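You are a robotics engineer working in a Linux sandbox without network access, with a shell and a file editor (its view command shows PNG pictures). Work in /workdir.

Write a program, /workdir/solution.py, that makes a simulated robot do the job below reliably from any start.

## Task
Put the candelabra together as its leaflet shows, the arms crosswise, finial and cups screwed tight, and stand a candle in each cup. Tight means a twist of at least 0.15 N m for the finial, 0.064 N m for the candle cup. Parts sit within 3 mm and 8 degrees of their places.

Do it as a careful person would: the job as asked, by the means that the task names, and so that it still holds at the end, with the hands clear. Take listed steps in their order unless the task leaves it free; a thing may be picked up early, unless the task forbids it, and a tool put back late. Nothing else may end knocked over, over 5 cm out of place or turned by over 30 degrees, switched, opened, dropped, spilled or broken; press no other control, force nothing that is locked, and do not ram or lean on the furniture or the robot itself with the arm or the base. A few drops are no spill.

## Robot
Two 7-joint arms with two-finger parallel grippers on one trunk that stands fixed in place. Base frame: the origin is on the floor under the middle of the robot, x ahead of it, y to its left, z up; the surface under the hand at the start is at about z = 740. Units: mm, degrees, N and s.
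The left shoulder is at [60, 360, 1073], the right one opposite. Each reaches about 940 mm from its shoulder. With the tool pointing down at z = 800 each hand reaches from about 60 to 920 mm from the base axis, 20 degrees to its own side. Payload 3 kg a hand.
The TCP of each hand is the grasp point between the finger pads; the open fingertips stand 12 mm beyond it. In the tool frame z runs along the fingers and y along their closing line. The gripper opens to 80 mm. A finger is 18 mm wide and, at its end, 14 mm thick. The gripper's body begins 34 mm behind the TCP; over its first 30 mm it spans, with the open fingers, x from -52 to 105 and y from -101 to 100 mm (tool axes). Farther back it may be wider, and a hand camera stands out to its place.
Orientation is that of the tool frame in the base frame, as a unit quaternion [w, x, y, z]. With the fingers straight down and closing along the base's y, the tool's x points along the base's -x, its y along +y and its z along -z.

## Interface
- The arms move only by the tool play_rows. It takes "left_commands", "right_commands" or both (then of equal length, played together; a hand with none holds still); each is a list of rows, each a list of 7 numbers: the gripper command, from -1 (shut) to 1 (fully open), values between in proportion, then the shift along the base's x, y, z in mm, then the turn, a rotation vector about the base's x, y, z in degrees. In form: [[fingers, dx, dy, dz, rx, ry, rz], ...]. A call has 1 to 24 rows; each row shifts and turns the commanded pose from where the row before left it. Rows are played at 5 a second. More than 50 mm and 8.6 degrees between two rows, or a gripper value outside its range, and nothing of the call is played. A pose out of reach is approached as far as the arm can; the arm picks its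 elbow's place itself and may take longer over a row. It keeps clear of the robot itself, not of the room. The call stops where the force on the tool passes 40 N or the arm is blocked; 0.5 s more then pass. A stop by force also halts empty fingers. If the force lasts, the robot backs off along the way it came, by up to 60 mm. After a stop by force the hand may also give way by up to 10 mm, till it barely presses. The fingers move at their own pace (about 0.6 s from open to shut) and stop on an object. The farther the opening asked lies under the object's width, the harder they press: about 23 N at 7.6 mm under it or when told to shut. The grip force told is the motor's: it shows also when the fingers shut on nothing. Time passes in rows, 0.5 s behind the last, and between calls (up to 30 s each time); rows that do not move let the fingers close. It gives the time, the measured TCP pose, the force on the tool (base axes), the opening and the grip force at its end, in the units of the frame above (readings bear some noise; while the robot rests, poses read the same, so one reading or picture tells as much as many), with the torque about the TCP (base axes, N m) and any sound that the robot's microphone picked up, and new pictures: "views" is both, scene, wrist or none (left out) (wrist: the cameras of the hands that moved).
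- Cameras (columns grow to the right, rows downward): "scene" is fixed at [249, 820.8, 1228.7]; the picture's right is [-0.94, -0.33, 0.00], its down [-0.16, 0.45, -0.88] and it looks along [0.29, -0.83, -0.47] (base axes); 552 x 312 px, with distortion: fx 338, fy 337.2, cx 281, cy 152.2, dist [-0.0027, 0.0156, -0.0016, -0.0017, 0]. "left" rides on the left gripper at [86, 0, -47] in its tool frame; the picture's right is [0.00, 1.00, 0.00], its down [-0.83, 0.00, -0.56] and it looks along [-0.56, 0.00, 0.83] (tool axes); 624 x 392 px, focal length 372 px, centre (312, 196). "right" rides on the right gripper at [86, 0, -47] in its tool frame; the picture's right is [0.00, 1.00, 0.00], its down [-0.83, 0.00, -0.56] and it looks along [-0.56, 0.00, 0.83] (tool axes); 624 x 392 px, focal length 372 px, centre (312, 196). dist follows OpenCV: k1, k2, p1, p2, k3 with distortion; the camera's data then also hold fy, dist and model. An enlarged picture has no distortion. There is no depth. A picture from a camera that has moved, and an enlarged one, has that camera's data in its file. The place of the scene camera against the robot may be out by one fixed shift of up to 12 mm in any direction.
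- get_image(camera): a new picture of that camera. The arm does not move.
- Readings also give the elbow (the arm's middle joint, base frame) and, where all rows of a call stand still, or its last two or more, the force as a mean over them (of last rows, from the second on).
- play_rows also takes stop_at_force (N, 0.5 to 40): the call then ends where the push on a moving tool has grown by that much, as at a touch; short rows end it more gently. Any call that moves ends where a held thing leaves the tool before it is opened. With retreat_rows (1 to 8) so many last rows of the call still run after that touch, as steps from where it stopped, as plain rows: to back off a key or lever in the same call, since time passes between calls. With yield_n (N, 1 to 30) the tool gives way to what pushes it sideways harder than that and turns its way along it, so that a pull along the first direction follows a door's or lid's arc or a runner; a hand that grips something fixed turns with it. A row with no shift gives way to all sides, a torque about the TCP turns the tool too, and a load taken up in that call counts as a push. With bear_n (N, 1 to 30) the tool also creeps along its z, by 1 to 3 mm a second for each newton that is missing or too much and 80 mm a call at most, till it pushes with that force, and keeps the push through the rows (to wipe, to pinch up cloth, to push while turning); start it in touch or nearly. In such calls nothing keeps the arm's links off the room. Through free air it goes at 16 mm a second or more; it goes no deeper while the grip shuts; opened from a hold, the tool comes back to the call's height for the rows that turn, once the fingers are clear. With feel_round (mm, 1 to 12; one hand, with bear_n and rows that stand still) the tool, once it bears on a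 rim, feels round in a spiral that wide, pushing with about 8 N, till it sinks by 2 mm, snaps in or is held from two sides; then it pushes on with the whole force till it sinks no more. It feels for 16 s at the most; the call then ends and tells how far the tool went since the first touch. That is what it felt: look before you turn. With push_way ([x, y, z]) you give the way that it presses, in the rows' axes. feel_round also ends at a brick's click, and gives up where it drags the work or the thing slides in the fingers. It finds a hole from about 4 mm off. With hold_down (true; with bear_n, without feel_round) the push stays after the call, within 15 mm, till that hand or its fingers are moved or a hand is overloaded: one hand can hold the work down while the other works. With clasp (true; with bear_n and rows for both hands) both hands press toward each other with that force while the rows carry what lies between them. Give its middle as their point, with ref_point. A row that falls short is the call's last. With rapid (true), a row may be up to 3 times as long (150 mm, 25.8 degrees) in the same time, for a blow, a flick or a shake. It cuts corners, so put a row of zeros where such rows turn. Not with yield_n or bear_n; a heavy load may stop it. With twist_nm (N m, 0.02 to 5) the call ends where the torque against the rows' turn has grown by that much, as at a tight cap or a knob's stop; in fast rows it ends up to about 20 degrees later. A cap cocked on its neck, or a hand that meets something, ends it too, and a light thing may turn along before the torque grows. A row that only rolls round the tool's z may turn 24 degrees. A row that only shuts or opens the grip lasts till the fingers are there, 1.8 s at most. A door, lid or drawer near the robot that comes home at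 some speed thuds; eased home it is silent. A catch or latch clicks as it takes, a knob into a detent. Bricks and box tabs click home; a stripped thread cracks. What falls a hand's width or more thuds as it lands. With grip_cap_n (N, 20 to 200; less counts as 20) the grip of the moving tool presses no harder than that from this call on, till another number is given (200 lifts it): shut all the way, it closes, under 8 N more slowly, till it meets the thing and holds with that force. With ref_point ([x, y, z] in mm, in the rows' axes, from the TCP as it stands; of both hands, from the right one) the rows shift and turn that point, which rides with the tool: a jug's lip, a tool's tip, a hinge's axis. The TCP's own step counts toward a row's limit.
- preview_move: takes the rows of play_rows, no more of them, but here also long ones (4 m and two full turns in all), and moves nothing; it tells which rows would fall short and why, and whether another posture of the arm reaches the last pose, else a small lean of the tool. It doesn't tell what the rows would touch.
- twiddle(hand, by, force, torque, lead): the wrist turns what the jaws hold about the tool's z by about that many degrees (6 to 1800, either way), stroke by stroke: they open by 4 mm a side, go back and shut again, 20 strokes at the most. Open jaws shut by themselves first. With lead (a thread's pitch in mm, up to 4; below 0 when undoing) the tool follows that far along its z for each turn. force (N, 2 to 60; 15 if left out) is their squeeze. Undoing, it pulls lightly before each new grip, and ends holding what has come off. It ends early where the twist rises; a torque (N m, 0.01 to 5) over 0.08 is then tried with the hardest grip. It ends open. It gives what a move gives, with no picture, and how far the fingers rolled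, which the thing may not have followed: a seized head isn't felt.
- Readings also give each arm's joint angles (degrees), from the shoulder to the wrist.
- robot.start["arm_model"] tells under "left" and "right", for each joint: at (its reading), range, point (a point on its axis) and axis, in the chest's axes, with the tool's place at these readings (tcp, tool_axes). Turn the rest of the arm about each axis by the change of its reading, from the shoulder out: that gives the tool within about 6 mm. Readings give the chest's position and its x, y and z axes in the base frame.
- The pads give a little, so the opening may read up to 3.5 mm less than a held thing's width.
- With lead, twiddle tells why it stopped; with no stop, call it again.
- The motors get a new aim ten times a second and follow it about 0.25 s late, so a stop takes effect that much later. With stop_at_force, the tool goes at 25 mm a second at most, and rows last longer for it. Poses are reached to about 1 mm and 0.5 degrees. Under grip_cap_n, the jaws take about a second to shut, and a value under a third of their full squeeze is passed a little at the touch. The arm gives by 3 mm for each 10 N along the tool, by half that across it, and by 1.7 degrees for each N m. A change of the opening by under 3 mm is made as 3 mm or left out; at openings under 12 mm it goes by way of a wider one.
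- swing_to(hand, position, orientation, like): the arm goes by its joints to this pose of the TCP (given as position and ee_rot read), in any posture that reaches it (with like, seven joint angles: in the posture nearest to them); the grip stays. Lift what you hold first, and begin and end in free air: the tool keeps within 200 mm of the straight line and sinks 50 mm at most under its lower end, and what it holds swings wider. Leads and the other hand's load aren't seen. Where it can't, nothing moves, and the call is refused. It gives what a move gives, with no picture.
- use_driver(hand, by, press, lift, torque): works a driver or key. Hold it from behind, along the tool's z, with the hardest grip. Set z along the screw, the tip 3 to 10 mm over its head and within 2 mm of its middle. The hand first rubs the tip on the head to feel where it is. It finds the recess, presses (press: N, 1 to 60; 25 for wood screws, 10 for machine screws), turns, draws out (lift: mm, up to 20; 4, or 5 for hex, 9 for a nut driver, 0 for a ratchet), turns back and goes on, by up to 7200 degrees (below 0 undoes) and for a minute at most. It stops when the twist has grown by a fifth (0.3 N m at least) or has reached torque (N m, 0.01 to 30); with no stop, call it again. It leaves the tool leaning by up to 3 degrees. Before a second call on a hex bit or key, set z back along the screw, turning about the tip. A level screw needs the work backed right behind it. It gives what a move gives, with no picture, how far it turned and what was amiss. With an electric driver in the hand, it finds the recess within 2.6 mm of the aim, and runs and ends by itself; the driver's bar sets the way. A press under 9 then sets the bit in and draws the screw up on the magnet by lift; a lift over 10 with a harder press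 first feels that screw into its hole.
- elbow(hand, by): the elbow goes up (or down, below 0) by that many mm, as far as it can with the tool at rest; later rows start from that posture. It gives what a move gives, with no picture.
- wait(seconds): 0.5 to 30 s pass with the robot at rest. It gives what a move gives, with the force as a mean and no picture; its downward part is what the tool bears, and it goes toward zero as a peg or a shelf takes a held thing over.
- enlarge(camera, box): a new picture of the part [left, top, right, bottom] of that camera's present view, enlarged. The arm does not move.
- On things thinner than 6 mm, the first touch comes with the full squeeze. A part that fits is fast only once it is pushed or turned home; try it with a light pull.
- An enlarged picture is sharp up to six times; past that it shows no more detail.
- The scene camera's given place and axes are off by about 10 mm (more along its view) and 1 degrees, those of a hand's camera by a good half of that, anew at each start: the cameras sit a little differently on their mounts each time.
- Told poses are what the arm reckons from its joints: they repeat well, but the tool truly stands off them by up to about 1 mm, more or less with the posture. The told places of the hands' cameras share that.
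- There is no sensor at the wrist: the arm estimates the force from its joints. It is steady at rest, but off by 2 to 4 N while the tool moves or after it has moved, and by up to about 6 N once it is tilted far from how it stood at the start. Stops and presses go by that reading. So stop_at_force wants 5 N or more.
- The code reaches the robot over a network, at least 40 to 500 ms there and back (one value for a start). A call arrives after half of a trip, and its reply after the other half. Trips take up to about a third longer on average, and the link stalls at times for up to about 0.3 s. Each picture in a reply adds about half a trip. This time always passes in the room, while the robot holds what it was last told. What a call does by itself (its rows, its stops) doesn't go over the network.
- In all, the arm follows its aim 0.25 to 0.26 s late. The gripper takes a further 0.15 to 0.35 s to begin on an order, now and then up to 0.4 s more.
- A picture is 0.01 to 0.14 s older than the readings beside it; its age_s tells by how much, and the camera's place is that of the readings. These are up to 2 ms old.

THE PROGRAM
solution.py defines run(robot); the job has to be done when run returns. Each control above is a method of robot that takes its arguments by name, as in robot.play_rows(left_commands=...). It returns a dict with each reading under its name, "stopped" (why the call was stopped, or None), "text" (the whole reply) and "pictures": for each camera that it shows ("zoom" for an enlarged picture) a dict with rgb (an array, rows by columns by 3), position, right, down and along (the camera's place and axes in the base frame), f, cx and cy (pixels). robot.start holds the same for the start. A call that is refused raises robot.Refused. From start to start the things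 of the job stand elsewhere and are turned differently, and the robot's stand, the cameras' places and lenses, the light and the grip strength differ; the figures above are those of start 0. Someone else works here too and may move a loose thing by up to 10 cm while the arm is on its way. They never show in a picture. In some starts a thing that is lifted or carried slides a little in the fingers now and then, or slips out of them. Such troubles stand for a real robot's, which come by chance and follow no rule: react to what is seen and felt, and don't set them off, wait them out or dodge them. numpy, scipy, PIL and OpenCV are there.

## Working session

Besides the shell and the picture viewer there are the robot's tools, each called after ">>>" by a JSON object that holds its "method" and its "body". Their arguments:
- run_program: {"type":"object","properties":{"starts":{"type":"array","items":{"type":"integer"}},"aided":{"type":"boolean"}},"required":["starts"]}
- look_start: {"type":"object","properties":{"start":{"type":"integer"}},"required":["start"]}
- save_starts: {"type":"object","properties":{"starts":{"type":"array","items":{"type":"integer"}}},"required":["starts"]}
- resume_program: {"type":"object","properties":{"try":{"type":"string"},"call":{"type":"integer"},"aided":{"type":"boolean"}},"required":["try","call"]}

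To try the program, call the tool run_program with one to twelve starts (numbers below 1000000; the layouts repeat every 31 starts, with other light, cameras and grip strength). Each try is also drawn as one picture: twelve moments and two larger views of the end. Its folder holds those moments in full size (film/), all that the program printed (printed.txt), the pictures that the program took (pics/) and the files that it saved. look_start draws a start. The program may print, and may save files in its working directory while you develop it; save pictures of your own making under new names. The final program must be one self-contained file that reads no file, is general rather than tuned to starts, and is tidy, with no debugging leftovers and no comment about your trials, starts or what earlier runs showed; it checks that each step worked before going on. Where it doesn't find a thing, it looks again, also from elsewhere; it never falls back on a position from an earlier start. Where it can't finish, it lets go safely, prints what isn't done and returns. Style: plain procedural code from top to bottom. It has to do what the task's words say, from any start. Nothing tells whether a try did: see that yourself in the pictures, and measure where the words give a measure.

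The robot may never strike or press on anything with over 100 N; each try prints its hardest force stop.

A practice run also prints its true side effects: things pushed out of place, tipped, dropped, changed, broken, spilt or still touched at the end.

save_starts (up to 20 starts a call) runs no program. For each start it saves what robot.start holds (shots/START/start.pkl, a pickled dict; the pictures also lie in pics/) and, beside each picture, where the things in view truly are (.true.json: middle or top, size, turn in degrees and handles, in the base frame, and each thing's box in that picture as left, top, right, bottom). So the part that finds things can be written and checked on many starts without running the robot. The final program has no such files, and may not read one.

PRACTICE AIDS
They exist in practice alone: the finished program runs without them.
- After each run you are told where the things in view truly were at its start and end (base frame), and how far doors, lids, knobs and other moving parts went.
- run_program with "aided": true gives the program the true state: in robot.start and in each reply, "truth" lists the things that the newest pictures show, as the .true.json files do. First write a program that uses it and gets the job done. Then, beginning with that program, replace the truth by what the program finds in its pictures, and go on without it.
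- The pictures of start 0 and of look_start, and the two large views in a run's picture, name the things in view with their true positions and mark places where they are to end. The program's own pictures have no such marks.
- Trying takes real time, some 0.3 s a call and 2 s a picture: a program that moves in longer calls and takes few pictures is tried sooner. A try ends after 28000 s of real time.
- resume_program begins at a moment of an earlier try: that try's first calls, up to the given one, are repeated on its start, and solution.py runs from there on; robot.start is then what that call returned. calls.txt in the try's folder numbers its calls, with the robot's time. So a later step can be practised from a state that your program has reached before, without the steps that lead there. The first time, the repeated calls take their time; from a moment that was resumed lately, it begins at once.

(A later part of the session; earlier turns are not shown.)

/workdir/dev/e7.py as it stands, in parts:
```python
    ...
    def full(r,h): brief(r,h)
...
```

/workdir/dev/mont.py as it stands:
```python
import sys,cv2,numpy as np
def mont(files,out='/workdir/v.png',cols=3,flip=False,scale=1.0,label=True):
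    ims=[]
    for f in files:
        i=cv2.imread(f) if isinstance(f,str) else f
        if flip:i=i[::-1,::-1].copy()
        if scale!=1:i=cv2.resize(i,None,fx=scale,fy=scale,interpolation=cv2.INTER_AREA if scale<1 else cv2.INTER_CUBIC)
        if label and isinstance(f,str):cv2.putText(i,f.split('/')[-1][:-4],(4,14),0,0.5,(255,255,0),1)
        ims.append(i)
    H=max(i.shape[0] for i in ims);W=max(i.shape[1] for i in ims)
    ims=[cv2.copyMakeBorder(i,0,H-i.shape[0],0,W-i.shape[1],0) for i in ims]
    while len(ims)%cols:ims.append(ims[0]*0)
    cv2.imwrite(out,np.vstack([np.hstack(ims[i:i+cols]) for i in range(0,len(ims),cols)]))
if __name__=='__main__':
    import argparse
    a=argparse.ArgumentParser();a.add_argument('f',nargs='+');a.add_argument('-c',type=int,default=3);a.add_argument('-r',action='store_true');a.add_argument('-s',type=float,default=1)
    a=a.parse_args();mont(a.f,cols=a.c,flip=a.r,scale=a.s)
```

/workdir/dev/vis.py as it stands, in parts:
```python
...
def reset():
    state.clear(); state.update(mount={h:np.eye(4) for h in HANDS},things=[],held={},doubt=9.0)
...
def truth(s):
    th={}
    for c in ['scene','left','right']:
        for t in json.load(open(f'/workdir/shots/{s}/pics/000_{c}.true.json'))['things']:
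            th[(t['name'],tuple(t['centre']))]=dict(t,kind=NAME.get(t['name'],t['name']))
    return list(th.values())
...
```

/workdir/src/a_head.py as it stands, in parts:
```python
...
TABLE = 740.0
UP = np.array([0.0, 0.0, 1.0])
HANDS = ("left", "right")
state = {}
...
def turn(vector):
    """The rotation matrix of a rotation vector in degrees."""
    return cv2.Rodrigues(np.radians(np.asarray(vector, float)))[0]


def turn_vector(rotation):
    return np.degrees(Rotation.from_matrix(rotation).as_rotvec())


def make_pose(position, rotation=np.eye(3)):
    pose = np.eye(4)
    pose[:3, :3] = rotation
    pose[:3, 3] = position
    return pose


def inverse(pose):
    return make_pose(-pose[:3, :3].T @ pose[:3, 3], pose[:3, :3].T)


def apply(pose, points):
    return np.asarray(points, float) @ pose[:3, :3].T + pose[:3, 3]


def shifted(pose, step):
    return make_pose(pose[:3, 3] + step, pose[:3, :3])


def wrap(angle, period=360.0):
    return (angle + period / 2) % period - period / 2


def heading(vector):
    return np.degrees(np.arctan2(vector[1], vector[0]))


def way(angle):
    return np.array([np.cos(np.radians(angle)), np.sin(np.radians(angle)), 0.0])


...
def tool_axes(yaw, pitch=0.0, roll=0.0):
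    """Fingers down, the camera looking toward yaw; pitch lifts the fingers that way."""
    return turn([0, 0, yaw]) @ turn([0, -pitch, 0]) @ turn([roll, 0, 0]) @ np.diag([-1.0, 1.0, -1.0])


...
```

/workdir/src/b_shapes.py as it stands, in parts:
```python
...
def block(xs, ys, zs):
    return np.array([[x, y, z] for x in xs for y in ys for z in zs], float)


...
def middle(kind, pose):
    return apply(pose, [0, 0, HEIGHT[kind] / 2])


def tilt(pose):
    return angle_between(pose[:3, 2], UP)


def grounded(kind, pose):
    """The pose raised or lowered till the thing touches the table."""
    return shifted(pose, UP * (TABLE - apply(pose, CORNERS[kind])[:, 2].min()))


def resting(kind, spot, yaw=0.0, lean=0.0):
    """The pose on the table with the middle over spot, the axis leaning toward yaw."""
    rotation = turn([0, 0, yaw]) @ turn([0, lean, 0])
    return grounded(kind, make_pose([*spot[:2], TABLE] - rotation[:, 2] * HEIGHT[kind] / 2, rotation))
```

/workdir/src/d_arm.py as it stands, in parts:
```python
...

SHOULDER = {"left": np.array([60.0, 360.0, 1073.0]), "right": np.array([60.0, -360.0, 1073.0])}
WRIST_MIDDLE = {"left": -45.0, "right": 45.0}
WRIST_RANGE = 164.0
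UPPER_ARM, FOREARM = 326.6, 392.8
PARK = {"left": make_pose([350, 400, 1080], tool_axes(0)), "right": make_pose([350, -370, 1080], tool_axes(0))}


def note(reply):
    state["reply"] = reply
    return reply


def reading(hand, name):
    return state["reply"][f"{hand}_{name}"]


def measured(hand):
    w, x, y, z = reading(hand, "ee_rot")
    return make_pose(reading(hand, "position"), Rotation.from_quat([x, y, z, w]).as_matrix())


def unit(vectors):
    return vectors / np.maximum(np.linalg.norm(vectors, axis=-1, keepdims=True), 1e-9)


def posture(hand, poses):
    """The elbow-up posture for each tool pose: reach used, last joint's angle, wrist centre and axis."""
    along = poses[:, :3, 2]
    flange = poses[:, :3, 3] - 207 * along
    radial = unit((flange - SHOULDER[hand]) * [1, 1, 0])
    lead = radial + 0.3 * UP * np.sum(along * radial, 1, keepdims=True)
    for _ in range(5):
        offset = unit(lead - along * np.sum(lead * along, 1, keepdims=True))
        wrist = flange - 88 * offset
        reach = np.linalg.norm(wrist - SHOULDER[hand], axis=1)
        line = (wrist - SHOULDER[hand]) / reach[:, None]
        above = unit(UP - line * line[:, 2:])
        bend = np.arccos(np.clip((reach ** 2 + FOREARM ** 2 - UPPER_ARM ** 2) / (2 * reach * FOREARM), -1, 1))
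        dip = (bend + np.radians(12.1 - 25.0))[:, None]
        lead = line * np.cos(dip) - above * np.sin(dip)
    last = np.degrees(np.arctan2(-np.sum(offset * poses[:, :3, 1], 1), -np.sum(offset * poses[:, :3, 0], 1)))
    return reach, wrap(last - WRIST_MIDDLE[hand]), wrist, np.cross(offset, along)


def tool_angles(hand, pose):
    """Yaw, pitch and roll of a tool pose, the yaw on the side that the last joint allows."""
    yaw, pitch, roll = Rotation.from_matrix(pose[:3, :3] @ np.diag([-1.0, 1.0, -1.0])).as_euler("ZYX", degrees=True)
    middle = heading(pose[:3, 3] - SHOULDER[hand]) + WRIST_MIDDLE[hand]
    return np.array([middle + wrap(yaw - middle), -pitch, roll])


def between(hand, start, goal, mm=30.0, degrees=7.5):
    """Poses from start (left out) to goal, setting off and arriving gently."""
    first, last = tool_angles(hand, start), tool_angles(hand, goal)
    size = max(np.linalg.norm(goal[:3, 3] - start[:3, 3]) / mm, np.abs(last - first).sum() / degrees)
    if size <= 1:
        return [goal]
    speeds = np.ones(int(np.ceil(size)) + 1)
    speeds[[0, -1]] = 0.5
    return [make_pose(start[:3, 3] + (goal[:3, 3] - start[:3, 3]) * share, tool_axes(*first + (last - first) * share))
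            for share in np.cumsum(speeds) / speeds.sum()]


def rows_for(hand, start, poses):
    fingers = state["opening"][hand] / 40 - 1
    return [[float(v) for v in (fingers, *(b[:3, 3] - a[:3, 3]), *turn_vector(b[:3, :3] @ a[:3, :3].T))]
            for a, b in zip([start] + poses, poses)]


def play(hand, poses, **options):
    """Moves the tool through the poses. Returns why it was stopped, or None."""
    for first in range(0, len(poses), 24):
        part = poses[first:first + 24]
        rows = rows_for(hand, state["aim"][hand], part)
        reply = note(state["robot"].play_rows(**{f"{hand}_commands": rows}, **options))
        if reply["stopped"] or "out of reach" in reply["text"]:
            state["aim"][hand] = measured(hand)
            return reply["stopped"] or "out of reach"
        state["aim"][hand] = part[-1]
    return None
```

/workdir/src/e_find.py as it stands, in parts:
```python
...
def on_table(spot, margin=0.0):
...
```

View /workdir/v.png

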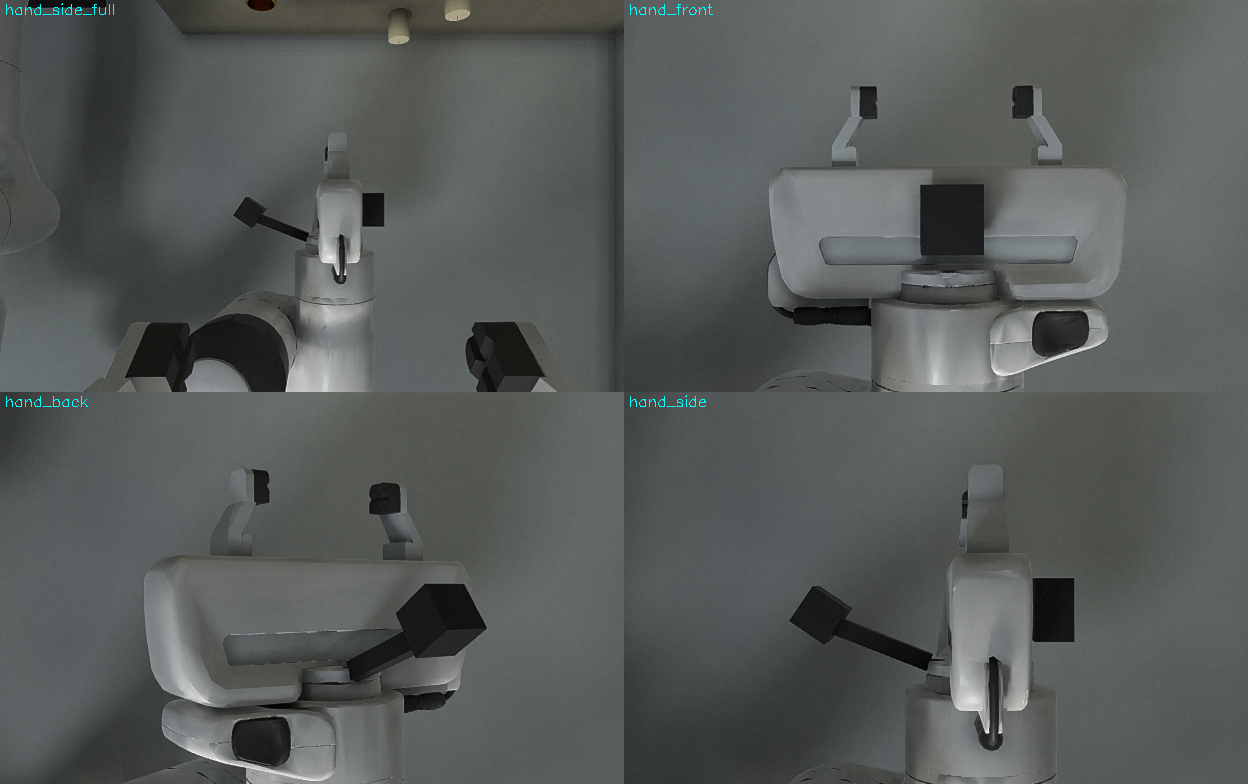

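```bash
cd /workdir; python3 - <<'E'
s=open('/workdir/src/d_arm.py').read()
i=s.index('SHOULDER = '); j=s.index('def note(')
s=s[:i]+'''SHOULDER = {"left": np.array([60.0, 360.0, 1073.0]), "right": np.array([60.0, -360.0, 1073.0])}
SIDE = {"left": 1.0, "right": -1.0}
WRIST_MIDDLE = {"left": -45.0, "right": 45.0}
WRIST_RANGE = 158.0
UPPER_ARM, FOREARM = 326.6, 392.8
NEAREST, FARTHEST = 262.0, 700.0
PARK = {hand: make_pose([320, 420 * SIDE[hand], 1080], tool_axes(0)) for hand in HANDS}


class Setback(Exception):
    """A step went wrong in a way that calls for a new look and a new plan."""


'''+s[j:]
s=s.replace('''last joint's angle, wrist centre and axis."""''','''last joint's angle, and points of the wrist."""''')
s=s.replace('''    return reach, wrap(last - WRIST_MIDDLE[hand]), wrist, np.cross(offset, along)
''','''    points = np.stack([wrist, wrist + 55 * np.cross(offset, along), wrist - 130 * lead], 1)
    return reach, wrap(last - WRIST_MIDDLE[hand]), points


def strain(hand, poses):
    """For each tool pose: 0 if it is easy for the arm, rising to 1 where it is out of reach."""
    reach, last, _ = posture(hand, poses)
    limits = [(reach - FARTHEST) / 40, (NEAREST - reach) / 40, (np.abs(last) - WRIST_RANGE) / 20,
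              (-270 - SIDE[hand] * poses[:, 1, 3]) / 40]
    return np.maximum(np.max(limits, 0) + 1, 0)
''')
i=s.index('def between(')
s=s[:i]+'''def between(hand, start, goal, mm=30.0, degrees=7.5):
    """Evenly spaced poses from start (left out) to goal."""
    first, last = tool_angles(hand, start), tool_angles(hand, goal)
    size = max(np.linalg.norm(goal[:3, 3] - start[:3, 3]) / mm, np.abs(last - first).sum() / degrees)
    return [make_pose(start[:3, 3] + (goal[:3, 3] - start[:3, 3]) * share, tool_axes(*first + (last - first) * share))
            for share in np.linspace(0, 1, int(np.ceil(size - 1e-6)) + 1)[1:]]


def backed(pose, distance):
    """The tool pose drawn back along the fingers."""
    return shifted(pose, -distance * pose[:3, 2])


def play(hand, poses, **options):
    """Moves the tool through the poses. Returns why it was stopped, or None."""
    fingers = state["opening"][hand] / 40 - 1
    for first in range(0, len(poses), 24):
        part = poses[first:first + 24]
        rows = [[float(v) for v in (fingers, *(b[:3, 3] - a[:3, 3]), *turn_vector(b[:3, :3] @ a[:3, :3].T))]
                for a, b in zip([state["aim"][hand]] + part, part)]
        reply = note(state["robot"].play_rows(**{f"{hand}_commands": rows}, **options))
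        stopped = reply["stopped"] or ("out of reach" if "out of reach" in reply["text"] else None)
        state["aim"][hand] = measured(hand) if stopped else part[-1]
        if hand in state["held"] and ("left the tool" in reply["text"] or reading(hand, "grip_width") < 4):
            raise Setback(f"the {state['held'][hand]['kind']} slipped out of the fingers")
        if stopped:
            return stopped
    return None


def glide(hand, goal, mm=25.0):
    """Moves the tool straight to the goal through free air."""
    stopped = play(hand, between(hand, state["aim"][hand], goal, mm) + [goal])
    if stopped:
        raise Setback(stopped)


def settle(hand, goal):
    """Brings the tool to the goal nearby and takes out what the arm falls short."""
    glide(hand, goal, 10)
    for _ in range(2):
        error = goal[:3, 3] - measured(hand)[:3, 3]
        if 0.25 < np.linalg.norm(error) < 4:
            play(hand, [shifted(state["aim"][hand], error)] * 2)


def feel(hand, step, mm=3.0, force=7.0):
    """Shifts the tool slowly by step, stopping at a touch. Returns how much of the way is left."""
    start = measured(hand)[:3, 3]
    goal = shifted(state["aim"][hand], step)
    play(hand, between(hand, state["aim"][hand], goal, mm) + [goal], stop_at_force=force)
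    return np.dot(start + step - measured(hand)[:3, 3], unit(step))


def set_fingers(hand, opening):
    state["opening"][hand] = opening
    play(hand, [state["aim"][hand]])
    return reading(hand, "grip_width")


def make_view(hand, picture):
    axes = np.array([picture["right"], picture["down"], picture["along"]], float).T
    rgb = np.asarray(picture["rgb"], np.float32)
    gain = state["gain"].setdefault(hand, 100 / np.median(rgb[:280].reshape(-1, 3), 0))
    return {"hand": hand, "rgb": rgb * gain, "told": make_pose(picture["position"], Rotation.from_matrix(axes).as_matrix()),
            "f": picture["f"], "centre": np.array([picture["cx"], picture["cy"]]) - 0.5,
            "tool": measured(hand), "opening": reading(hand, "grip_width")}


def look(hand):
    reply = note(state["robot"].wait(seconds=0.5))
    return make_view(hand, state["robot"].get_image(camera=hand)["pictures"][hand])
'''
open('/workdir/src/d_arm.py','w').write(s)
E
cat > src/f_plan.py <<'E'


# ---------------------------------------------------------------- keeping clear
# The hand is a set of spheres (x, y, z, radius). What it could hit is a set of upright prisms
# (x, y, angle, half length, half width, rounding, top).

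def spheres(radius, xs, ys, zs):
    points = block(xs, ys, zs)
    return np.column_stack([points, np.full(len(points), radius)])


BODY = np.vstack([spheres(10, (-14, 0, 14), np.linspace(-91, 91, 15), (-44,)),
                  spheres(27, (0,), np.linspace(-74, 74, 7), (-70,)),
                  spheres(10, (-14, 14), (-92, 92), (-62, -80)),
                  spheres(12, (0,), (-90, -65, 65, 90), (-104,)),
                  spheres(6, (-46, -34), (-13, 0, 13), (-53, -81)),
                  spheres(5, (94,), (-10, 0, 10), (-56,)), spheres(18, (91,), (0,), (-69,)),
                  spheres(5, (104,), (-10, 10), (-71,)), spheres(10, (65,), (0,), (-82,)),
                  spheres(24, (-47,), (-47,), (-122,)), spheres(48, (0,), (0,), (-140, -175, -210, -250))])
WRIST_RADII = (62, 55, 62)


def arm_spheres(hand, poses, opening, load=None):
    """The spheres of fingers, hand, wrist and a held thing (its kind and its pose in the tool) for each pose."""
    local = [spheres(4, (-5, 5), (side * (opening / 2 + 4), side * (opening / 2 + thick - 4)), (z,))
             for side in (-1, 1) for z, thick in ((8, 14), (-2, 15), (-12, 19), (-22, 25), (-30, 26))] + [BODY]
    if load is not None:
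        corners = CORNERS[load[0]][::5]
        points = apply(load[1], np.vstack([corners, corners * [0.55, 0.55, 1]]))
        local.append(np.column_stack([points, np.ones(len(points))]))
    local = np.vstack(local)
    centres = np.einsum("nij,sj->nsi", poses[:, :3, :3], local[:, :3]) + poses[:, None, :3, 3]
    return np.concatenate([centres, posture(hand, poses)[2]], 1), np.concatenate([local[:, 3], WRIST_RADII])


def prisms_of(kind, pose):
    if kind == "leaflet":
        pieces = [block((0.46 * low, 195), (-212, 212), (low + 14,)) for low in range(0, 266, 14)]
    else:
        pieces = SHAPE[kind]
    rows = []
    for piece in pieces:
        points = apply(pose, piece).astype(np.float32)
        centre, radius = cv2.minEnclosingCircle(points[:, :2].copy())
        box_centre, (length, width), angle = cv2.minAreaRect(points[:, :2].copy())
        if np.pi * radius ** 2 < length * width:
            rows.append((*centre, 0, 0, 0, radius, points[:, 2].max()))
        else:
            rows.append((*box_centre, angle, length / 2, width / 2, 0, points[:, 2].max()))
    return rows


def obstacles(without=(), planned=()):
    """The wall at the table's right, whatever stands beyond its left edge, and the things on it."""
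    table = state["table"]
    rows = [(600, table["right"] - 496, 0, 900, 500, 0, 3000), (1150, table["left"] + 520, 0, 400, 500, 0, 1300),
            (600, table["left"] + 520, 0, 900, 500, 0, TABLE + 20)]
    skipped = [id(thing) for thing in [*without, *state["held"].values()]]
    for thing in [*state["things"], *planned]:
        if id(thing) not in skipped:
            rows += prisms_of(thing["kind"], thing["pose"])
    return np.array(rows, float)


def side_gaps(points, prisms):
    """The level distance from each point to each prism."""
    dx, dy = points[..., 0, None] - prisms[:, 0], points[..., 1, None] - prisms[:, 1]
    cos, sin = np.cos(np.radians(prisms[:, 2])), np.sin(np.radians(prisms[:, 2]))
    along = np.maximum(np.abs(dx * cos + dy * sin) - prisms[:, 3], 0)
    across = np.maximum(np.abs(dy * cos - dx * sin) - prisms[:, 4], 0)
    return np.maximum(np.hypot(along, across) - prisms[:, 5], 0)


def near(prisms, pose):
    return prisms[side_gaps(pose[:3, 3], prisms) < (170 if pose[2, 2] < -0.99 else 450)]


def clearance(hand, poses, opening, prisms):
    """For each tool pose, how far hand and wrist stay from the prisms and the table, up to 12."""
    result = []
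    for pose, centres, radii in ((pose, *arm_spheres(hand, pose[None], opening)) for pose in poses):
        close = near(prisms, pose)
        gaps = np.hypot(side_gaps(centres[0], close), np.maximum(centres[0, :, 2, None] - close[:, 6], 0))
        floor = centres[0, :, 2] - TABLE + np.where(radii == 4, 10.5, 4.0)
        result.append(min(np.min(np.minimum(gaps.min(1, initial=99), floor) - radii), 12.0))
    return np.array(result)


def lowest_heights(hand, poses, opening, load, prisms, margin):
    """For each tool pose, the least height at which it keeps the margin from everything."""
    centres, radii = arm_spheres(hand, poses, opening, load)
    heights = []
    for pose, points in zip(poses, centres):
        close = near(prisms, pose)
        room = (radii[:, None] + margin) ** 2 - side_gaps(points, close) ** 2
        lifts = np.where(room > 0, close[:, 6] + np.sqrt(np.abs(room)) - points[:, 2, None], -np.inf)
        heights.append(pose[2, 3] + max(lifts.max(initial=-np.inf), np.max(TABLE + margin + radii - points[:, 2])))
    return np.array(heights)


def held_load(hand):
    thing = state["held"].get(hand)
    return thing and (thing["kind"], thing["grip"])


def route(hand, start, goal, opening):
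    """Tool poses from start to goal that rise over what is in the way, or None."""
    prisms, load = obstacles(), held_load(hand)
    margin = 18.0
    while margin > 3 and lowest_heights(hand, np.array([start, goal]), opening, load, prisms, margin).max() > 1250:
        margin -= 3
    half_way = (start[:3, 3] + goal[:3, 3]) / 2
    best_cost, best = np.inf, None
    for via in (None, half_way, start[:3, 3], goal[:3, 3], [560, 230 * SIDE[hand], half_way[2]], [600, 0, half_way[2]]):
        stops = [start, goal] if via is None else [start, make_pose(via, start[:3, :3]), make_pose(via, goal[:3, :3]), goal]
        poses = np.array([start] + [pose for a, b in zip(stops, stops[1:]) for pose in between(hand, a, b, 16, 4)])
        heights = np.maximum(lowest_heights(hand, poses, opening, load, prisms, margin), min(start[2, 3], goal[2, 3]))
        heights = ndimage.maximum_filter1d(heights, 3, mode="nearest")
        steps = np.arange(len(poses))
        tops = np.concatenate([heights, [start[2, 3], goal[2, 3]]])
        heights = np.max(tops - 12.0 * np.abs(steps[:, None] - np.concatenate([steps, steps[[0, -1]]])), 1)
        poses[:, 2, 3] = np.minimum(np.maximum.accumulate(heights), np.maximum.accumulate(heights[::-1])[::-1])
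        rise = heights.max() - max(start[2, 3], goal[2, 3])
        if heights.max() < 1200 and strain(hand, poses).max() < 1.25 and rise + 2 * len(poses) < best_cost:
            best_cost, best = rise + 2 * len(poses), poses
            if rise < 130:
                break
    if best is None:
        return None
    path = list(best[2:-1:2]) + [best[-1]]
    if best[0][2, 3] > start[2, 3] + 1:
        path = between(hand, start, best[0]) + [best[0]] + path
    if best[-1][2, 3] > goal[2, 3] + 1:
        path = path + [best[-1]] + between(hand, best[-1], goal)
    return path + [goal]


def travel(hand, goal, opening=None):
    """Takes the tool to the goal, after the other hand has gone out of the way."""
    for other in HANDS:
        if other != hand and goal is not PARK[hand] and not np.allclose(state["aim"][other], PARK[other], atol=5):
            travel(other, PARK[other], 80)
    opening = state["opening"][hand] if opening is None else opening
    path = route(hand, state["aim"][hand], goal, max(opening, reading(hand, "grip_width")))
    if path is None:
        raise Setback(f"the {hand} hand finds no free way")
    state["opening"][hand] = opening
    stopped = play(hand, path)
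    if stopped:
        raise Setback(stopped)


def lifted_clear(hand, pose, opening, margin=15.0):
    """The tool pose, raised as far as it takes to stand free."""
    height = lowest_heights(hand, pose[None], opening, held_load(hand), obstacles(), margin)[0]
    return shifted(pose, UP * max(height - pose[2, 3], 0))


# ---------------------------------------------------------------- choosing grasps and places

# For each kind: the width that the fingers take, and the TCP's height on its axis when it is
# taken from above and when it is taken at a slant or lying.
GRASP = {"post": (10, 118, 118), "bell cover": (27, 39, 35), "long arm": (28, 14, 14), "bead": (38, 25, 20),
         "short arm": (28, 14, 14), "collar": (31, 13.5, 13.5), "finial": (26.6, 32, 28.5), "cup": (44, 35, 29),
         "candle": (35, 41, 32)}
SEAT = {"bell cover": 20, "long arm": 56, "bead": 70, "short arm": 106, "collar": 120, "finial": 132}
CUP_FLOOR = 14.0


def things_of(kind):
    return [thing for thing in state["things"] if thing["kind"] == kind]


def loose_things():
    return [thing for thing in state["things"] if not thing["fixed"]]


def finished(site):
    """The whole candelabra on a foot that stands at site, in the order of building."""
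    parts = [("foot", site), ("post", site)]
    parts += [(kind, site @ make_pose(UP * seat, turn(UP * 90 * (kind == "short arm")))) for kind, seat in SEAT.items()]
    cups = [pose @ make_pose([end * SPAN[kind], 0, DISH_TOP[kind]]) for kind, pose in parts if kind in SPAN for end in (1, -1)]
    parts += [("cup", pose) for pose in cups] + [("candle", shifted(pose, UP * CUP_FLOOR)) for pose in cups]
    return [{"kind": kind, "pose": pose} for kind, pose in parts]


def footprint(kind, pose):
    """Centres of discs that cover a thing from above, and their radius."""
    if kind in SPAN:
        return apply(pose, block(np.linspace(-1, 1, 5) * SPAN[kind], (0,), (0,))), 22.0
    return middle(kind, pose)[None], RADIUS["foot" if kind == "post" else kind] + 8.0 * (tilt(pose) > 45)


def in_the_way(site):
    """The loose things that would be hard to take once the parts before them stand at site."""
    prisms, crowding = [], []
    for part in finished(site):
        prisms += prisms_of(part["kind"], part["pose"])
        for thing in things_of(part["kind"]):
            centres, radius = footprint(thing["kind"], thing["pose"])
            gaps = side_gaps(centres, np.array(prisms)) - radius
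            tall = np.array(prisms)[:, 6] > TABLE + 45
            if part["kind"] in SEAT:
                tall[-len(SHAPE[part["kind"]]):] = False
            middle_gap = gaps[len(gaps) // 2, tall].min(initial=99)
            if not thing["fixed"] and (gaps[:, :1].min() < 12 or gaps[:, tall].min(initial=99) < 12 or middle_gap < 55):
                crowding += [] if any(thing is other for other in crowding) else [thing]
    return crowding


def choose_site():
    """Where the foot is to stand: in reach of both hands, with as little shifting of things as may be."""
    post = things_of("post")[0]["pose"]
    here = make_pose(post[:3, 3], turn(UP * wrap(heading(post[:3, 0]), 90)))
    leaflet = np.array([row for thing in things_of("leaflet") for row in prisms_of("leaflet", thing["pose"])]).reshape(-1, 7)
    choices = []
    for site in [here] + [make_pose([x, y, TABLE]) for x in range(460, 641, 30) for y in range(-150, 151, 30)]:
        studs = np.array([part["pose"][:3, 3] for part in finished(site) if part["kind"] == "cup"])
        reach = np.array([np.hypot(*(studs - SHOULDER[hand])[:, :2].T) for hand in HANDS])
        if 330 < reach.min() and reach.max() < 750 and side_gaps(studs, leaflet).min(initial=999) > 90 and on_table(site[:3, 3], 80):
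            distance = np.linalg.norm(site[:3, 3] - post[:3, 3])
            choices.append((1.5 * (site is not here) + len(in_the_way(site)) + distance / 400, site))
    return min(choices, key=lambda choice: choice[0])[1]


def grasp_poses(thing, pitches):
    """Tool poses that take the thing by its sides, each with a measure of how awkward it is."""
    kind, pose = thing["kind"], thing["pose"]
    upright, lying = tilt(pose) < 20, 20 <= tilt(pose) < 160
    if kind in SPAN:
        yaws = [(heading(pose[:3, 0]) + flip + skew, abs(skew) / 7) for flip in (0, 180) for skew in (-28, -14, 0, 14, 28)]
    elif kind == "post":
        yaws = [(heading(pose[:3, 0]) + flip, 0) for flip in range(0, 360, 90)]
    elif lying:
        yaws = [(heading(pose[:3, 2]) + flip, 0) for flip in (0, 180)]
    else:
        yaws = [(yaw, 0) for yaw in range(0, 360, 15)]
    result = []
    for pitch in pitches:
        point = apply(pose, UP * GRASP[kind][1 if upright and pitch == 0 else 2])
        point[2] = max(point[2], TABLE + 1.5 + 12 * np.cos(np.radians(pitch)) + 9 * np.sin(np.radians(abs(pitch))))
        result += [(make_pose(point, tool_axes(yaw, pitch)), cost + abs(pitch) / 10) for yaw, cost in yaws]
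    return result


def good_grasps(thing, pitches, hands=HANDS):
    """The grasps that are in reach and clear, the best first, as (hand, tool pose, opening)."""
    prisms, ranked = obstacles(), []
    poses, costs = map(np.array, zip(*grasp_poses(thing, pitches)))
    for hand in hands:
        present = tool_angles(hand, state["aim"][hand])[0]
        for pose, cost, effort in zip(poses, costs, strain(hand, poses)):
            if effort > 1 or any(np.allclose(pose, failed, atol=0.1) for failed in thing.get("failed", [])):
                continue
            cost += 4 * effort + abs(tool_angles(hand, pose)[0] - present) / 120
            cost += np.linalg.norm(pose[:3, 3] - state["aim"][hand][:3, 3]) / 400 - SIDE[hand] * pose[1, 3] / 200
            for spare in (24, 12):
                opening = GRASP[thing["kind"]][0] + spare
                clear = clearance(hand, [pose, backed(pose, 25), backed(pose, HOVER)], opening, prisms).min()
                if clear > 3:
                    ranked.append((cost - clear, hand, pose, opening))
                if clear > 6:
                    break
    return [entry[1:] for entry in sorted(ranked, key=lambda entry: entry[0])]


HOVER = 60.0


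def righting(thing, grasp):
    """The turn that stands a thing up in this grasp, or lays it down if it is on its head."""
    axis = thing["pose"][:3, 2]
    if tilt(thing["pose"]) > 160:
        return turn(90 * unit(np.cross(grasp[:3, 2], -UP)))
    return turn(unit(np.cross(axis, UP)) * tilt(thing["pose"]))


def set_down_pose(hand, thing, grasp, opening, rotation, site):
    """The best pose for the thing on the table, turned by rotation and about the vertical, or None.

    The foot goes to the site; anything else goes where it is easy to take while the site is built on.
    """
    kind, grip = thing["kind"], inverse(grasp) @ thing["pose"]
    start = middle(kind, thing["pose"])
    if kind == "post":
        prisms, spots = obstacles(things_of("foot") + [thing]), site[None, :3, 3]
        yaws = heading(site[:3, 0]) - heading(thing["pose"][:3, 0]) + np.arange(0, 360, 90)
    else:
        prisms, spots = obstacles([thing], finished(site)), block(range(380, 721, 20), range(-480, 481, 20), (0,))
        spots, yaws = spots[[on_table(spot, 70) for spot in spots]], range(0, 360, 30)
    tall = prisms[:, 6] > TABLE + 52
    choices = []
    for yaw in yaws:
        axes = turn(UP * yaw) @ rotation @ thing["pose"][:3, :3]
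        poses = np.repeat(grounded(kind, make_pose(-axes[:, 2] * HEIGHT[kind] / 2, axes))[None], len(spots), 0)
        centres, radius = footprint(kind, poses[0])
        poses[:, :2, 3] += spots[:, :2]
        tools = poses @ inverse(grip)
        gaps = side_gaps(centres + spots[:, None], prisms).min(1) - radius
        room = np.minimum(np.min(gaps - 35 * tall, 1), 35)
        from_above = np.hypot(*(spots - SHOULDER[hand])[:, :2].T)
        cost = -room / 3 + 4 * strain(hand, tools) + np.linalg.norm((spots - start)[:, :2], axis=1) / 60 + abs(wrap(yaw)) / 90
        if tilt(poses[0]) > 45:
            cost += np.abs(wrap(heading(axes[:, 2]) - heading((SHOULDER[hand] - spots).T))) / 10
        inside = np.min(centres[:, 0]) + spots[:, 0] > state["table"]["front"] + 40
        usable = (strain(hand, tools) < 0.9) & ((kind == "post") | (room > 10) & inside & (from_above > 360) & (from_above < 720))
        choices += zip(cost[usable], poses[usable], tools[usable])
    for _, pose, tool in sorted(choices, key=lambda choice: choice[0])[:300]:
        if clearance(hand, [tool, backed(tool, HOVER)], opening, prisms).min() > 5:
            return pose
    return None


def plan_shift(thing, site):
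    """How to bring a thing to a better place, upright if one move can do it: (hand, grasp, opening, pose)."""
    grasps = good_grasps(thing, (0, 15, -15, 30, -30, -40, -50, -60))
    for stand_up in (True, False):
        for hand, grasp, opening in grasps:
            rotation = righting(thing, grasp) if stand_up else np.eye(3)
            if (rotation @ grasp[:3, 2])[2] < -0.45:
                pose = set_down_pose(hand, thing, grasp, opening, rotation, site)
                if pose is not None and (tilt(pose) < 160):
                    return hand, grasp, opening, pose
    return None
E
cat > dev/t7.py <<'E'
from vis import *
import pickle
R=pickle.load(open('rooms.pkl','rb'))
def scene(s):
    reset();tb,e,L=R[s]
    state['table']=dict(right=-650 if tb['right']<-625 else -600,left=490 if tb['right']<-625 else 540,front=min(tb['front'],300) if s<12 else 300)
    if L: p=make_pose([L[0]['centre'][0]-94,L[0]['centre'][1],740],turn(UP*(L[0]['yaw']+90)))
    elif e: p=e[0]
    else: p=make_pose([900,-40,740])
    state['things']=[dict(kind='leaflet',pose=p,fixed=True)]
    for u in truth(s):
        k=u['kind']
        if k=='leaflet':continue
        p=resting(k,u['centre'],u['yaw']+180,90) if k=='finial' else resting(k,u['centre'],u['yaw'])
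        state['things'].append(dict(kind=k,pose=p,fixed=k=='foot'))
        if k=='foot': state['things'].append(dict(kind='post',pose=p,fixed=True))
    state['aim']=dict(PARK)
def go(hand,goal,op,log):
    if route(hand,state['aim'][hand],goal,op) is None: log.append('NOROUTE')
    state['aim']=dict(PARK);state['aim'][hand]=goal
def shift(t,site,log):
    p=plan_shift(t,site)
    if p is None: log.append(f"CANNOT {t['kind']} {t['pose'][:2,3].round()}");return False
    hand,g,op,pose=p;go(hand,backed(g,HOVER),op,log);t['grip']=inverse(g)@t['pose'];state['held'][hand]=t;state['aim'][hand]=shifted(g,UP*20)
    if t['kind']=='post': things_of('foot')[0]['pose']=pose
    tool=pose@inverse(t['grip']);go(hand,shifted(tool,UP*25),op,log);state['held']={}
    log.append(f"{t['kind'][:4]}({tool_angles(hand,g)[1]:.0f}>{tool_angles(hand,tool)[1]:.0f})");t['pose']=pose;state['aim'][hand]=backed(tool,HOVER);return True
if __name__=='__main__':
  for s in map(int,sys.argv[1:]):
    scene(s);t0=time.process_time();log=[]
    site=choose_site()
    for t in in_the_way(site): shift(t,site,log)
    post=things_of('post')[0]
    if np.linalg.norm(site[:3,3]-post['pose'][:3,3])>1: shift(post,site,log)
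    log.append('|')
    for part in finished(site)[2:]:
        c=[t for t in loose_things() if t['kind']==part['kind']]
        if not c: log.append('absent');continue
        t=min(c,key=lambda t:np.linalg.norm(t['pose'][:2,3]-site[:2,3]))
        for k in range(4):
            G=good_grasps(t,(0,)) if tilt(t['pose'])<20 else []
            if G:
                hand,g,op=G[0];go(hand,backed(g,HOVER),op,log)
                c=clearance(hand,[g],op,obstacles([t]))[0]
                if c<8: log.append(f"tight {t['kind']} {c:.0f}")
                t['grip']=inverse(g)@t['pose'];state['held'][hand]=t;state['aim'][hand]=shifted(g,UP*20)
                go(hand,lifted_clear(hand,make_pose(part['pose'][:3,3]+UP*60,tool_axes(0)),30),30,log);state['held']={}
                break
            if not shift(t,site,log):break
        t['pose']=part['pose'];t['fixed']=True
    print(s,site[:2,3].round(),round(heading(site[:3,0])),' '.join(log),round(time.process_time()-t0))
E
cd dev; export OMP_NUM_THREADS=1 OPENBLAS_NUM_THREADS=1; python3 t7.py $(seq 0 14) > /tmp/a.txt 2>&1 & python3 t7.py $(seq 15 30) >/tmp/b.txt 2>&1; wait; cat /tmp/a.txt /tmp/b.txt
```

```text
0 [ 473. -125.] 38 | long(30>30) CANNOT collar [911. 216.] fini(30>-60) NOROUTE 1
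1 [520. -60.] 0 post(-40>-40) | NOROUTE long(-40>-40) NOROUTE fini(30>-60) 2
2 [490. 150.] 0 shor(-0>-0) post(-40>-40) | fini(-15>-15) fini(30>30) fini(30>30) fini(30>30) 3
3 [580. -60.] 0 post(-0>-0) | fini(30>-60) 1
4 [520.  30.] 0 long(-0>-0) post(-40>-40) | fini(30>-60) 2
5 [550.  60.] 0 post(-0>-0) | NOROUTE fini(30>-60) NOROUTE cand(15>15) 2
6 [490. 120.] 0 coll(-0>-0) post(30>30) | long(15>15) fini(-15>-15) fini(-0>-0) fini(-0>-0) fini(-0>-0) 3
7 [550.   0.] 0 cup(-0>-0) cup(-0>-0) post(-0>-0) | long(-30>-30) fini(30>-60) 3
8 [520. -60.] 0 coll(-0>-0) cup(-0>-0) post(-0>-0) | fini(-0>-0) fini(-0>-0) fini(-0>-0) fini(-0>-0) 3
9 [550. -90.] 0 cup(-0>-0) post(-40>-40) | fini(30>-60) cup(15>15) cup(15>15) 3
10 [610.   0.] 0 post(-40>-40) | fini(30>-60) cup(30>30) 2
11 [580. -60.] 0 fini(30>-60) post(-0>-0) | long(15>15) cand(30>30) cand(-15>-15) 2
12 [550. -60.] 0 cup(-0>-0) post(-0>-0) | CANNOT short arm [758. -49.] fini(30>-60) 3
13 [580.  30.] 0 post(-0>-0) | bead(15>15) shor(30>30) fini(30>-60) cup(-40>-40) cand(15>15) 3
14 [486. -19.] -15 cup(-0>-0) | fini(-50>40) 3
15 [580. -60.] 0 coll(-0>-0) post(-0>-0) | fini(30>-60) 3
16 [610.   0.] 0 post(-0>-0) | fini(30>-60) tight cup 6 cand(30>30) 1
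17 [580. -30.] 0 coll(-0>-0) post(-0>-0) | fini(30>-60) 3
18 [490.  30.] 0 post(30>30) | long(15>15) fini(30>-60) cand(30>30) 2
19 [490. -60.] 0 cup(-0>-0) post(-0>-0) | bead(30>30) fini(30>-60) cup(30>30) 3
20 [460.  90.] 0 fini(30>-60) post(-40>-40) | bell(30>30) bead(15>15) 3
21 [550. -90.] 0 coll(-0>-0) post(-40>-40) | bead(30>30) fini(30>-60) cup(15>15) cand(30>30) cand(15>15) 5
22 [460. -60.] 0 cup(-0>-0) post(-40>-40) | NOROUTE bead(-50>-50) NOROUTE fini(30>-60) 3
23 [580. -60.] 0 post(-0>-0) | fini(-0>-0) fini(30>-60) cup(15>15) cup(30>30) 2
24 [ 490. -120.] 0 cup(-0>-0) post(-40>-40) | bead(30>30) fini(30>-60) 2
25 [580. -60.] 0 cup(-0>-0) post(-0>-0) | long(30>30) fini(30>-60) cand(30>30) 3
26 [ 490. -150.] 0 cup(-0>-0) post(-0>-0) | fini(-0>-0) fini(30>-60) cup(30>30) CANNOT candle [ 956. -322.] 3
27 [460.  90.] 0 long(-0>-0) post(-40>-40) | fini(-15>-15) fini(-0>-0) fini(-0>-0) fini(-0>-0) cup(30>30) 2
28 [580. -60.] 0 post(-40>-40) | fini(30>-60) cup(30>30) 2
29 [490. -60.] 0 cup(-0>-0) post(-0>-0) | fini(-0>-0) fini(30>-60) 3
30 [ 460. -150.] 0 post(-40>-40) | bead(15>15) CANNOT collar [916. 235.] fini(-50>40) cup(15>15) 3
```

```bash
cd /workdir; python3 - <<'E'
s=open('/workdir/src/d_arm.py').read()
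s=s.replace("WRIST_RANGE = 158.0","WRIST_RANGE = 162.0").replace("262.0, 700.0","262.0, 712.0").replace("(reach - FARTHEST) / 40","(reach - FARTHEST) / 50")
open('/workdir/src/d_arm.py','w').write(s)
s=open('/workdir/src/f_plan.py').read()
s=s.replace('"post": (10, 118, 118)','"post": (10, 120, 120)').replace("cost + abs(pitch) / 10)","cost + abs(pitch) / 5)")
s=s.replace("yaws = [(yaw, 0) for yaw in range(0, 360, 15)]","yaws = [(yaw, 0) for yaw in range(0, 360, 10)]")
s=s.replace("        if heights.max() < 1200 and strain","        if state.get('dbg'): print(via,margin,heights.max(),strain(hand,poses).max(),strain(hand,poses).argmax(),len(poses),[v[strain(hand,poses).argmax()] for v in posture(hand,poses)[:2]])\n        if heights.max() < 1200 and strain")
open('/workdir/src/f_plan.py','w').write(s)
s=open('/workdir/dev/t7.py').read()
s=s.replace("is None: log.append('NOROUTE')","is None: log.append('NOROUTE');state['dbg']=1;print(hand,state['aim'][hand][:3,3].round(),tool_angles(hand,state['aim'][hand]).round(),goal[:3,3].round(),tool_angles(hand,goal).round());route(hand,state['aim'][hand],goal,op);state['dbg']=0")
s=s.replace('''{tool_angles(hand,tool)[1]:.0f})")''','''{tool_angles(hand,tool)[1]:.0f})"+(f"{hand[0]}{pose[:2,3].round()}{heading(pose[:3,2]):.0f}" if tilt(pose)>45 else ''))''')
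open('/workdir/dev/t7.py','w').write(s)
E
cd dev; export OMP_NUM_THREADS=1 OPENBLAS_NUM_THREADS=1; python3 t7.py 0 1 2 5 6 > /tmp/a.txt 2>&1 & python3 t7.py 8 12 22 26 27 30 >/tmp/b.txt 2>&1; wait; cat /tmp/a.txt /tmp/b.txt | sed 's/np.float64//g' | cut -c1-200
```

```text
left [ 473. -125.  914.] [-0. -0.  0.] [881. 251. 795.] [-230.  -50.    0.]
None 18.0 914.2630560443635 1.8762073231814327 63 71 [(619.6709323111711), (179.52414646362865)]
[677.2278837   63.10472267 854.46908196] 18.0 914.2630560443635 1.7756077203417022 85 107 [(514.7524833065429), (-177.51215440683404)]
[ 473.         -125.          914.26305604] 18.0 915.9725230930873 1.8364757269149947 80 107 [(460.68914676028504), (-178.7295145382999)]
[881.45576741 251.20944533 794.67510789] 18.0 973.931227299118 2.225015909071062 53 107 [(773.2507954535531), (-4.197952114257333)]
[560, 230.0, (854.4690819649325)] 18.0 914.9999297425643 1.7522394185943937 85 116 [(369.6741057188341), (177.04478837188788)]
[600, 0, (854.4690819649325)] 18.0 914.2630560443635 1.7737015687400572 81 107 [(476.65043884740174), (177.47403137480114)]
left [690. 255. 795.] [-230.  -50.    0.] [720. 220. 814.] [-190.   -0.    0.]
None 18.0 813.5 1.8311676939833261 10 24 [(504.79704972995364), (-178.62335387966652)]
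[705.2278837  237.60472267 804.08755394] 18.0 813.5 1.8078513751296612 12 28 [(506.89518520301533), (-178.15702750259322)]
[690.45576741 255.20944533 794.67510789] 18.0 813.5 1.8101927160728706 10 28 [(491.02916896529086), (178.2038543214574)]
[720.  220.  813.5] 18.0 813.5 1.8554401443253936 13 28 [(521.525959987482), (179.10880288650787)]
[560, 230.0, (804.0875539427507)] 18.0 813.5 1.8260274136158956 17 44 [(368.2310841897446), (178.5205482723179)]
[600, 0, (804.0875539427507)] 18.0 830.2185647609892 1.8184241383182438 18 57 [(469.2232187687367), (-178.36848276636488)]
0 [ 473. -125.] 38 | long(30>30) NOROUTE coll(-50>-50) NOROUTE fini(30>-60) 2
left [770. 230. 776.] [118. -40.   0.] [700. 360. 781.] [-212.  -40.    0.]
None 18.0 904.3082351916479 1.8557976158882776 30 84 [(754.7898807944139), (52.09253885677555)]
[735.        295.        778.9776218] 18.0 864.8167713357777 1.6357358267142763 36 94 [(743.7867913357138), (45.30799771266314)]
[770.        230.        776.4776218] 18.0 948.2054951244279 2.609873365154731 32 94 [(792.4936682577365), (46.61227826679527)]
[700.        360.        781.4776218] 18.0 1156.0327441143336 1.569919864837584 89 94 [(480.1708508336952), (-173.39839729675168)]
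[560, 230.0, (778.9776218046067)] 18.0 801.9956271757004 1.8675660519570954 96 110 [(360.52380101901053), (-179.3513210391419)]
[600, 0, (778.9776218046067)] 18.0 868.2806802409486 1.8754167373201056 112 123 [(452.3282189862091), (179.5083347464021)]
left [667. 380. 802.] [-212.  -40.    0.] [700. 360. 814.] [-60.  -0.   0.]
None 18.0 814.0 1.874209173417779 5 49 [(450.4531503573423), (-179.48418346835558)]
[683.64655574 370.21876612 808.2201442 ] 18.0 814.0 1.8286021766258274 7 53 [(462.44293711862866), (-178.57204353251655)]
[667.29311148 380.43753223 802.44028839] 18.0 814.0 1.8886305676875055 5 52 [(447.33629816655264), (-179.7726113537501)]
[700. 360. 814.] 18.0 814.0 1.7745331870363628 8 52 [(477.80760135538236), (-177.49066374072726)]
[560, 230.0, (808.2201441958726)] 18.0 814.0 1.7701240669218747 13 73 [(359.9770392855226), (-177.4024813384375)]
[600, 0, (808.2201441958726)] 18.0 868.2806802409486 1.865795021432757 11 98 [(432.46140064174676), (-179.31590042865514)]
1 [520. -60.] 0 post(-0>-0) | NOROUTE long(-40>-40) NOROUTE fini(30>-60) 3
2 [490. 150.] 0 shor(-0>-0) post(-0>-0) | fini(-0>-0)l[644. 281.]-177 fini(30>-60) 4
left [643. 165. 776.] [-106.   30.    0.] [638. 202. 794.] [-226.  -60.    0.]
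None 18.0 873.9840287277303 1.7671853885972837 46 54 [(409.7978342078102), (-177.34370777194567)]
[640.46298668 183.54947864 784.94615242] 18.0 879.7880196662946 1.5988533266939329 49 58 [(414.62006979971824), (173.97706653387866)]
[643.10254942 164.84504678 776.39230485] 18.0 885.8871224508031 1.8038042781799022 47 57 [(421.2469061695768), (-178.07608556359804)]
[637.82342394 202.25391049 793.5       ] 18.0 872.0923354978623 1.8930699587124706 49 57 [(409.0882067851121), (179.8613991742494)]
[560, 230.0, (784.9461524227066)] 18.0 860.6622505119136 1.6468218476584269 51 67 [(336.65644202277565), (-174.93643695316854)]
[600, 0, (784.9461524227066)] 18.0 909.3371685740842 1.4988384422003036 63 78 [(448.50045259036483), (171.97676884400607)]
left [602. 240. 798.] [-226.  -60.    0.] [640. 200. 832.] [-200.   -0.    0.]
None 18.0 853.6990748269858 1.754218979511478 11 23 [(414.04429983929225), (-177.08437959022956)]
[620.86395809 219.81595148 815.25      ] 18.0 852.5520139996315 1.7586964582275613 14 29 [(414.26363112038837), (-177.17392916455123)]
[601.72791619 239.63190296 798.5       ] 18.0 843.9257125924032 1.7818856816693027 11 28 [(397.1166279542787), (177.63771363338606)]
[640. 200. 832.] 18.0 867.6860705154413 1.8430669277246636 15 28 [(431.6136449992508), (-178.86133855449327)]
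[560, 230.0, (815.25)] 18.0 851.4240910537475 1.6675388713351567 12 32 [(364.69563144697526), (175.35077742670313)]
[600, 0, (815.25)] 18.0 909.3371685740842 1.6314416269873562 17 52 [(447.20566962485316), (174.62883253974712)]
5 [550.  60.] 0 post(-0>-0) | NOROUTE fini(30>-60) NOROUTE 3
6 [490. 120.] 0 coll(-0>-0) post(15>15) | fini(-0>-0)r[680.  15.]-143 fini(-0>-0)r[680.  15.]-143 fini(-0>-0)r[680.  15.]-143 fini(-0>-0)r[680.  15.]-143 3
8 [520. -60.] 0 coll(-0>-0) cup(-0>-0) post(-0>-0) | fini(-0>-0)l[724.  36.]170 fini(-0>-0)l[724.  36.]170 fini(-0>-0)l[724.  36.]170 fini(-0>-0)l[724.  36.]170 5
12 [550. -60.] 0 cup(-0>-0) post(-0>-0) | CANNOT short arm [758. -49.] fini(30>-60) 4
22 [460. -60.] 0 cup(-0>-0) post(-0>-0) | bead(30>30) fini(30>-60) 3
26 [ 490. -150.] 0 cup(-0>-0) post(-0>-0) | fini(-0>-0)l[744. 317.]173 fini(30>-60) cup(30>30) CANNOT candle [ 956. -322.] 4
27 [460.  90.] 0 long(-0>-0) post(-0>-0) | fini(-0>-0)l[701.  88.]150 fini(-0>-0)l[701.  88.]150 fini(-0>-0)l[701.  88.]150 fini(-0>-0)l[701.  88.]150 cup(15>15) 3
left [ 460. -150.  906.] [-0. -0.  0.] [886. 270. 795.] [-230.  -50.    0.]
None 18.0 906.0 1.7717183307800894 63 71 [(620.5517105575753), (177.4343666156018)]
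[673.2278837   60.10472267 850.33755394] 18.0 906.0 1.7022302384443548 87 111 [(512.5472812829053), (-176.0446047688871)]
[ 460. -150.  906.] 18.0 906.0 1.7534014892538352 82 110 [(461.34163325983224), (-177.0680297850767)]
[886.45576741 270.20944533 794.67510789] 18.0 956.3289149159248 2.251451924678445 56 110 [(774.5725962339222), (-5.443933696646496)]
[560, 230.0, (850.3375539427508)] 18.0 906.0 1.7522394185943937 86 117 [(369.6741057188341), (177.04478837188788)]
[600, 0, (850.3375539427508)] 18.0 906.0 1.7727686976628747 83 110 [(476.6792891496717), (177.4553739532575)]
left [690. 275. 795.] [-230.  -50.    0.] [720. 240. 814.] [-190.   -0.    0.]
None 18.0 813.5 1.816649594516025 10 24 [(502.56087697217765), (178.3329918903205)]
[705.2278837  257.60472267 804.08755394] 18.0 813.5 1.8401376263682578 12 28 [(504.5902042572393), (178.80275252736516)]
[690.45576741 275.20944533 794.67510789] 18.0 813.5 1.8271328413278867 11 28 [(490.9453686196198), (-178.54265682655773)]
[720.  240.  813.5] 18.0 813.5 1.7838088136442452 14 28 [(520.4349804232683), (-177.6761762728849)]
[560, 230.0, (804.0875539427508)] 18.0 813.5 1.8260274136158983 17 44 [(368.23108418974454), (178.52054827231797)]
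[600, 0, (804.0875539427508)] 18.0 813.5 1.789119125404838 20 60 [(476.388107936085), (177.78238250809676)]
30 [ 460. -150.] 0 post(-0>-0) | NOROUTE coll(-50>-50) NOROUTE fini(-50>40) 4
```

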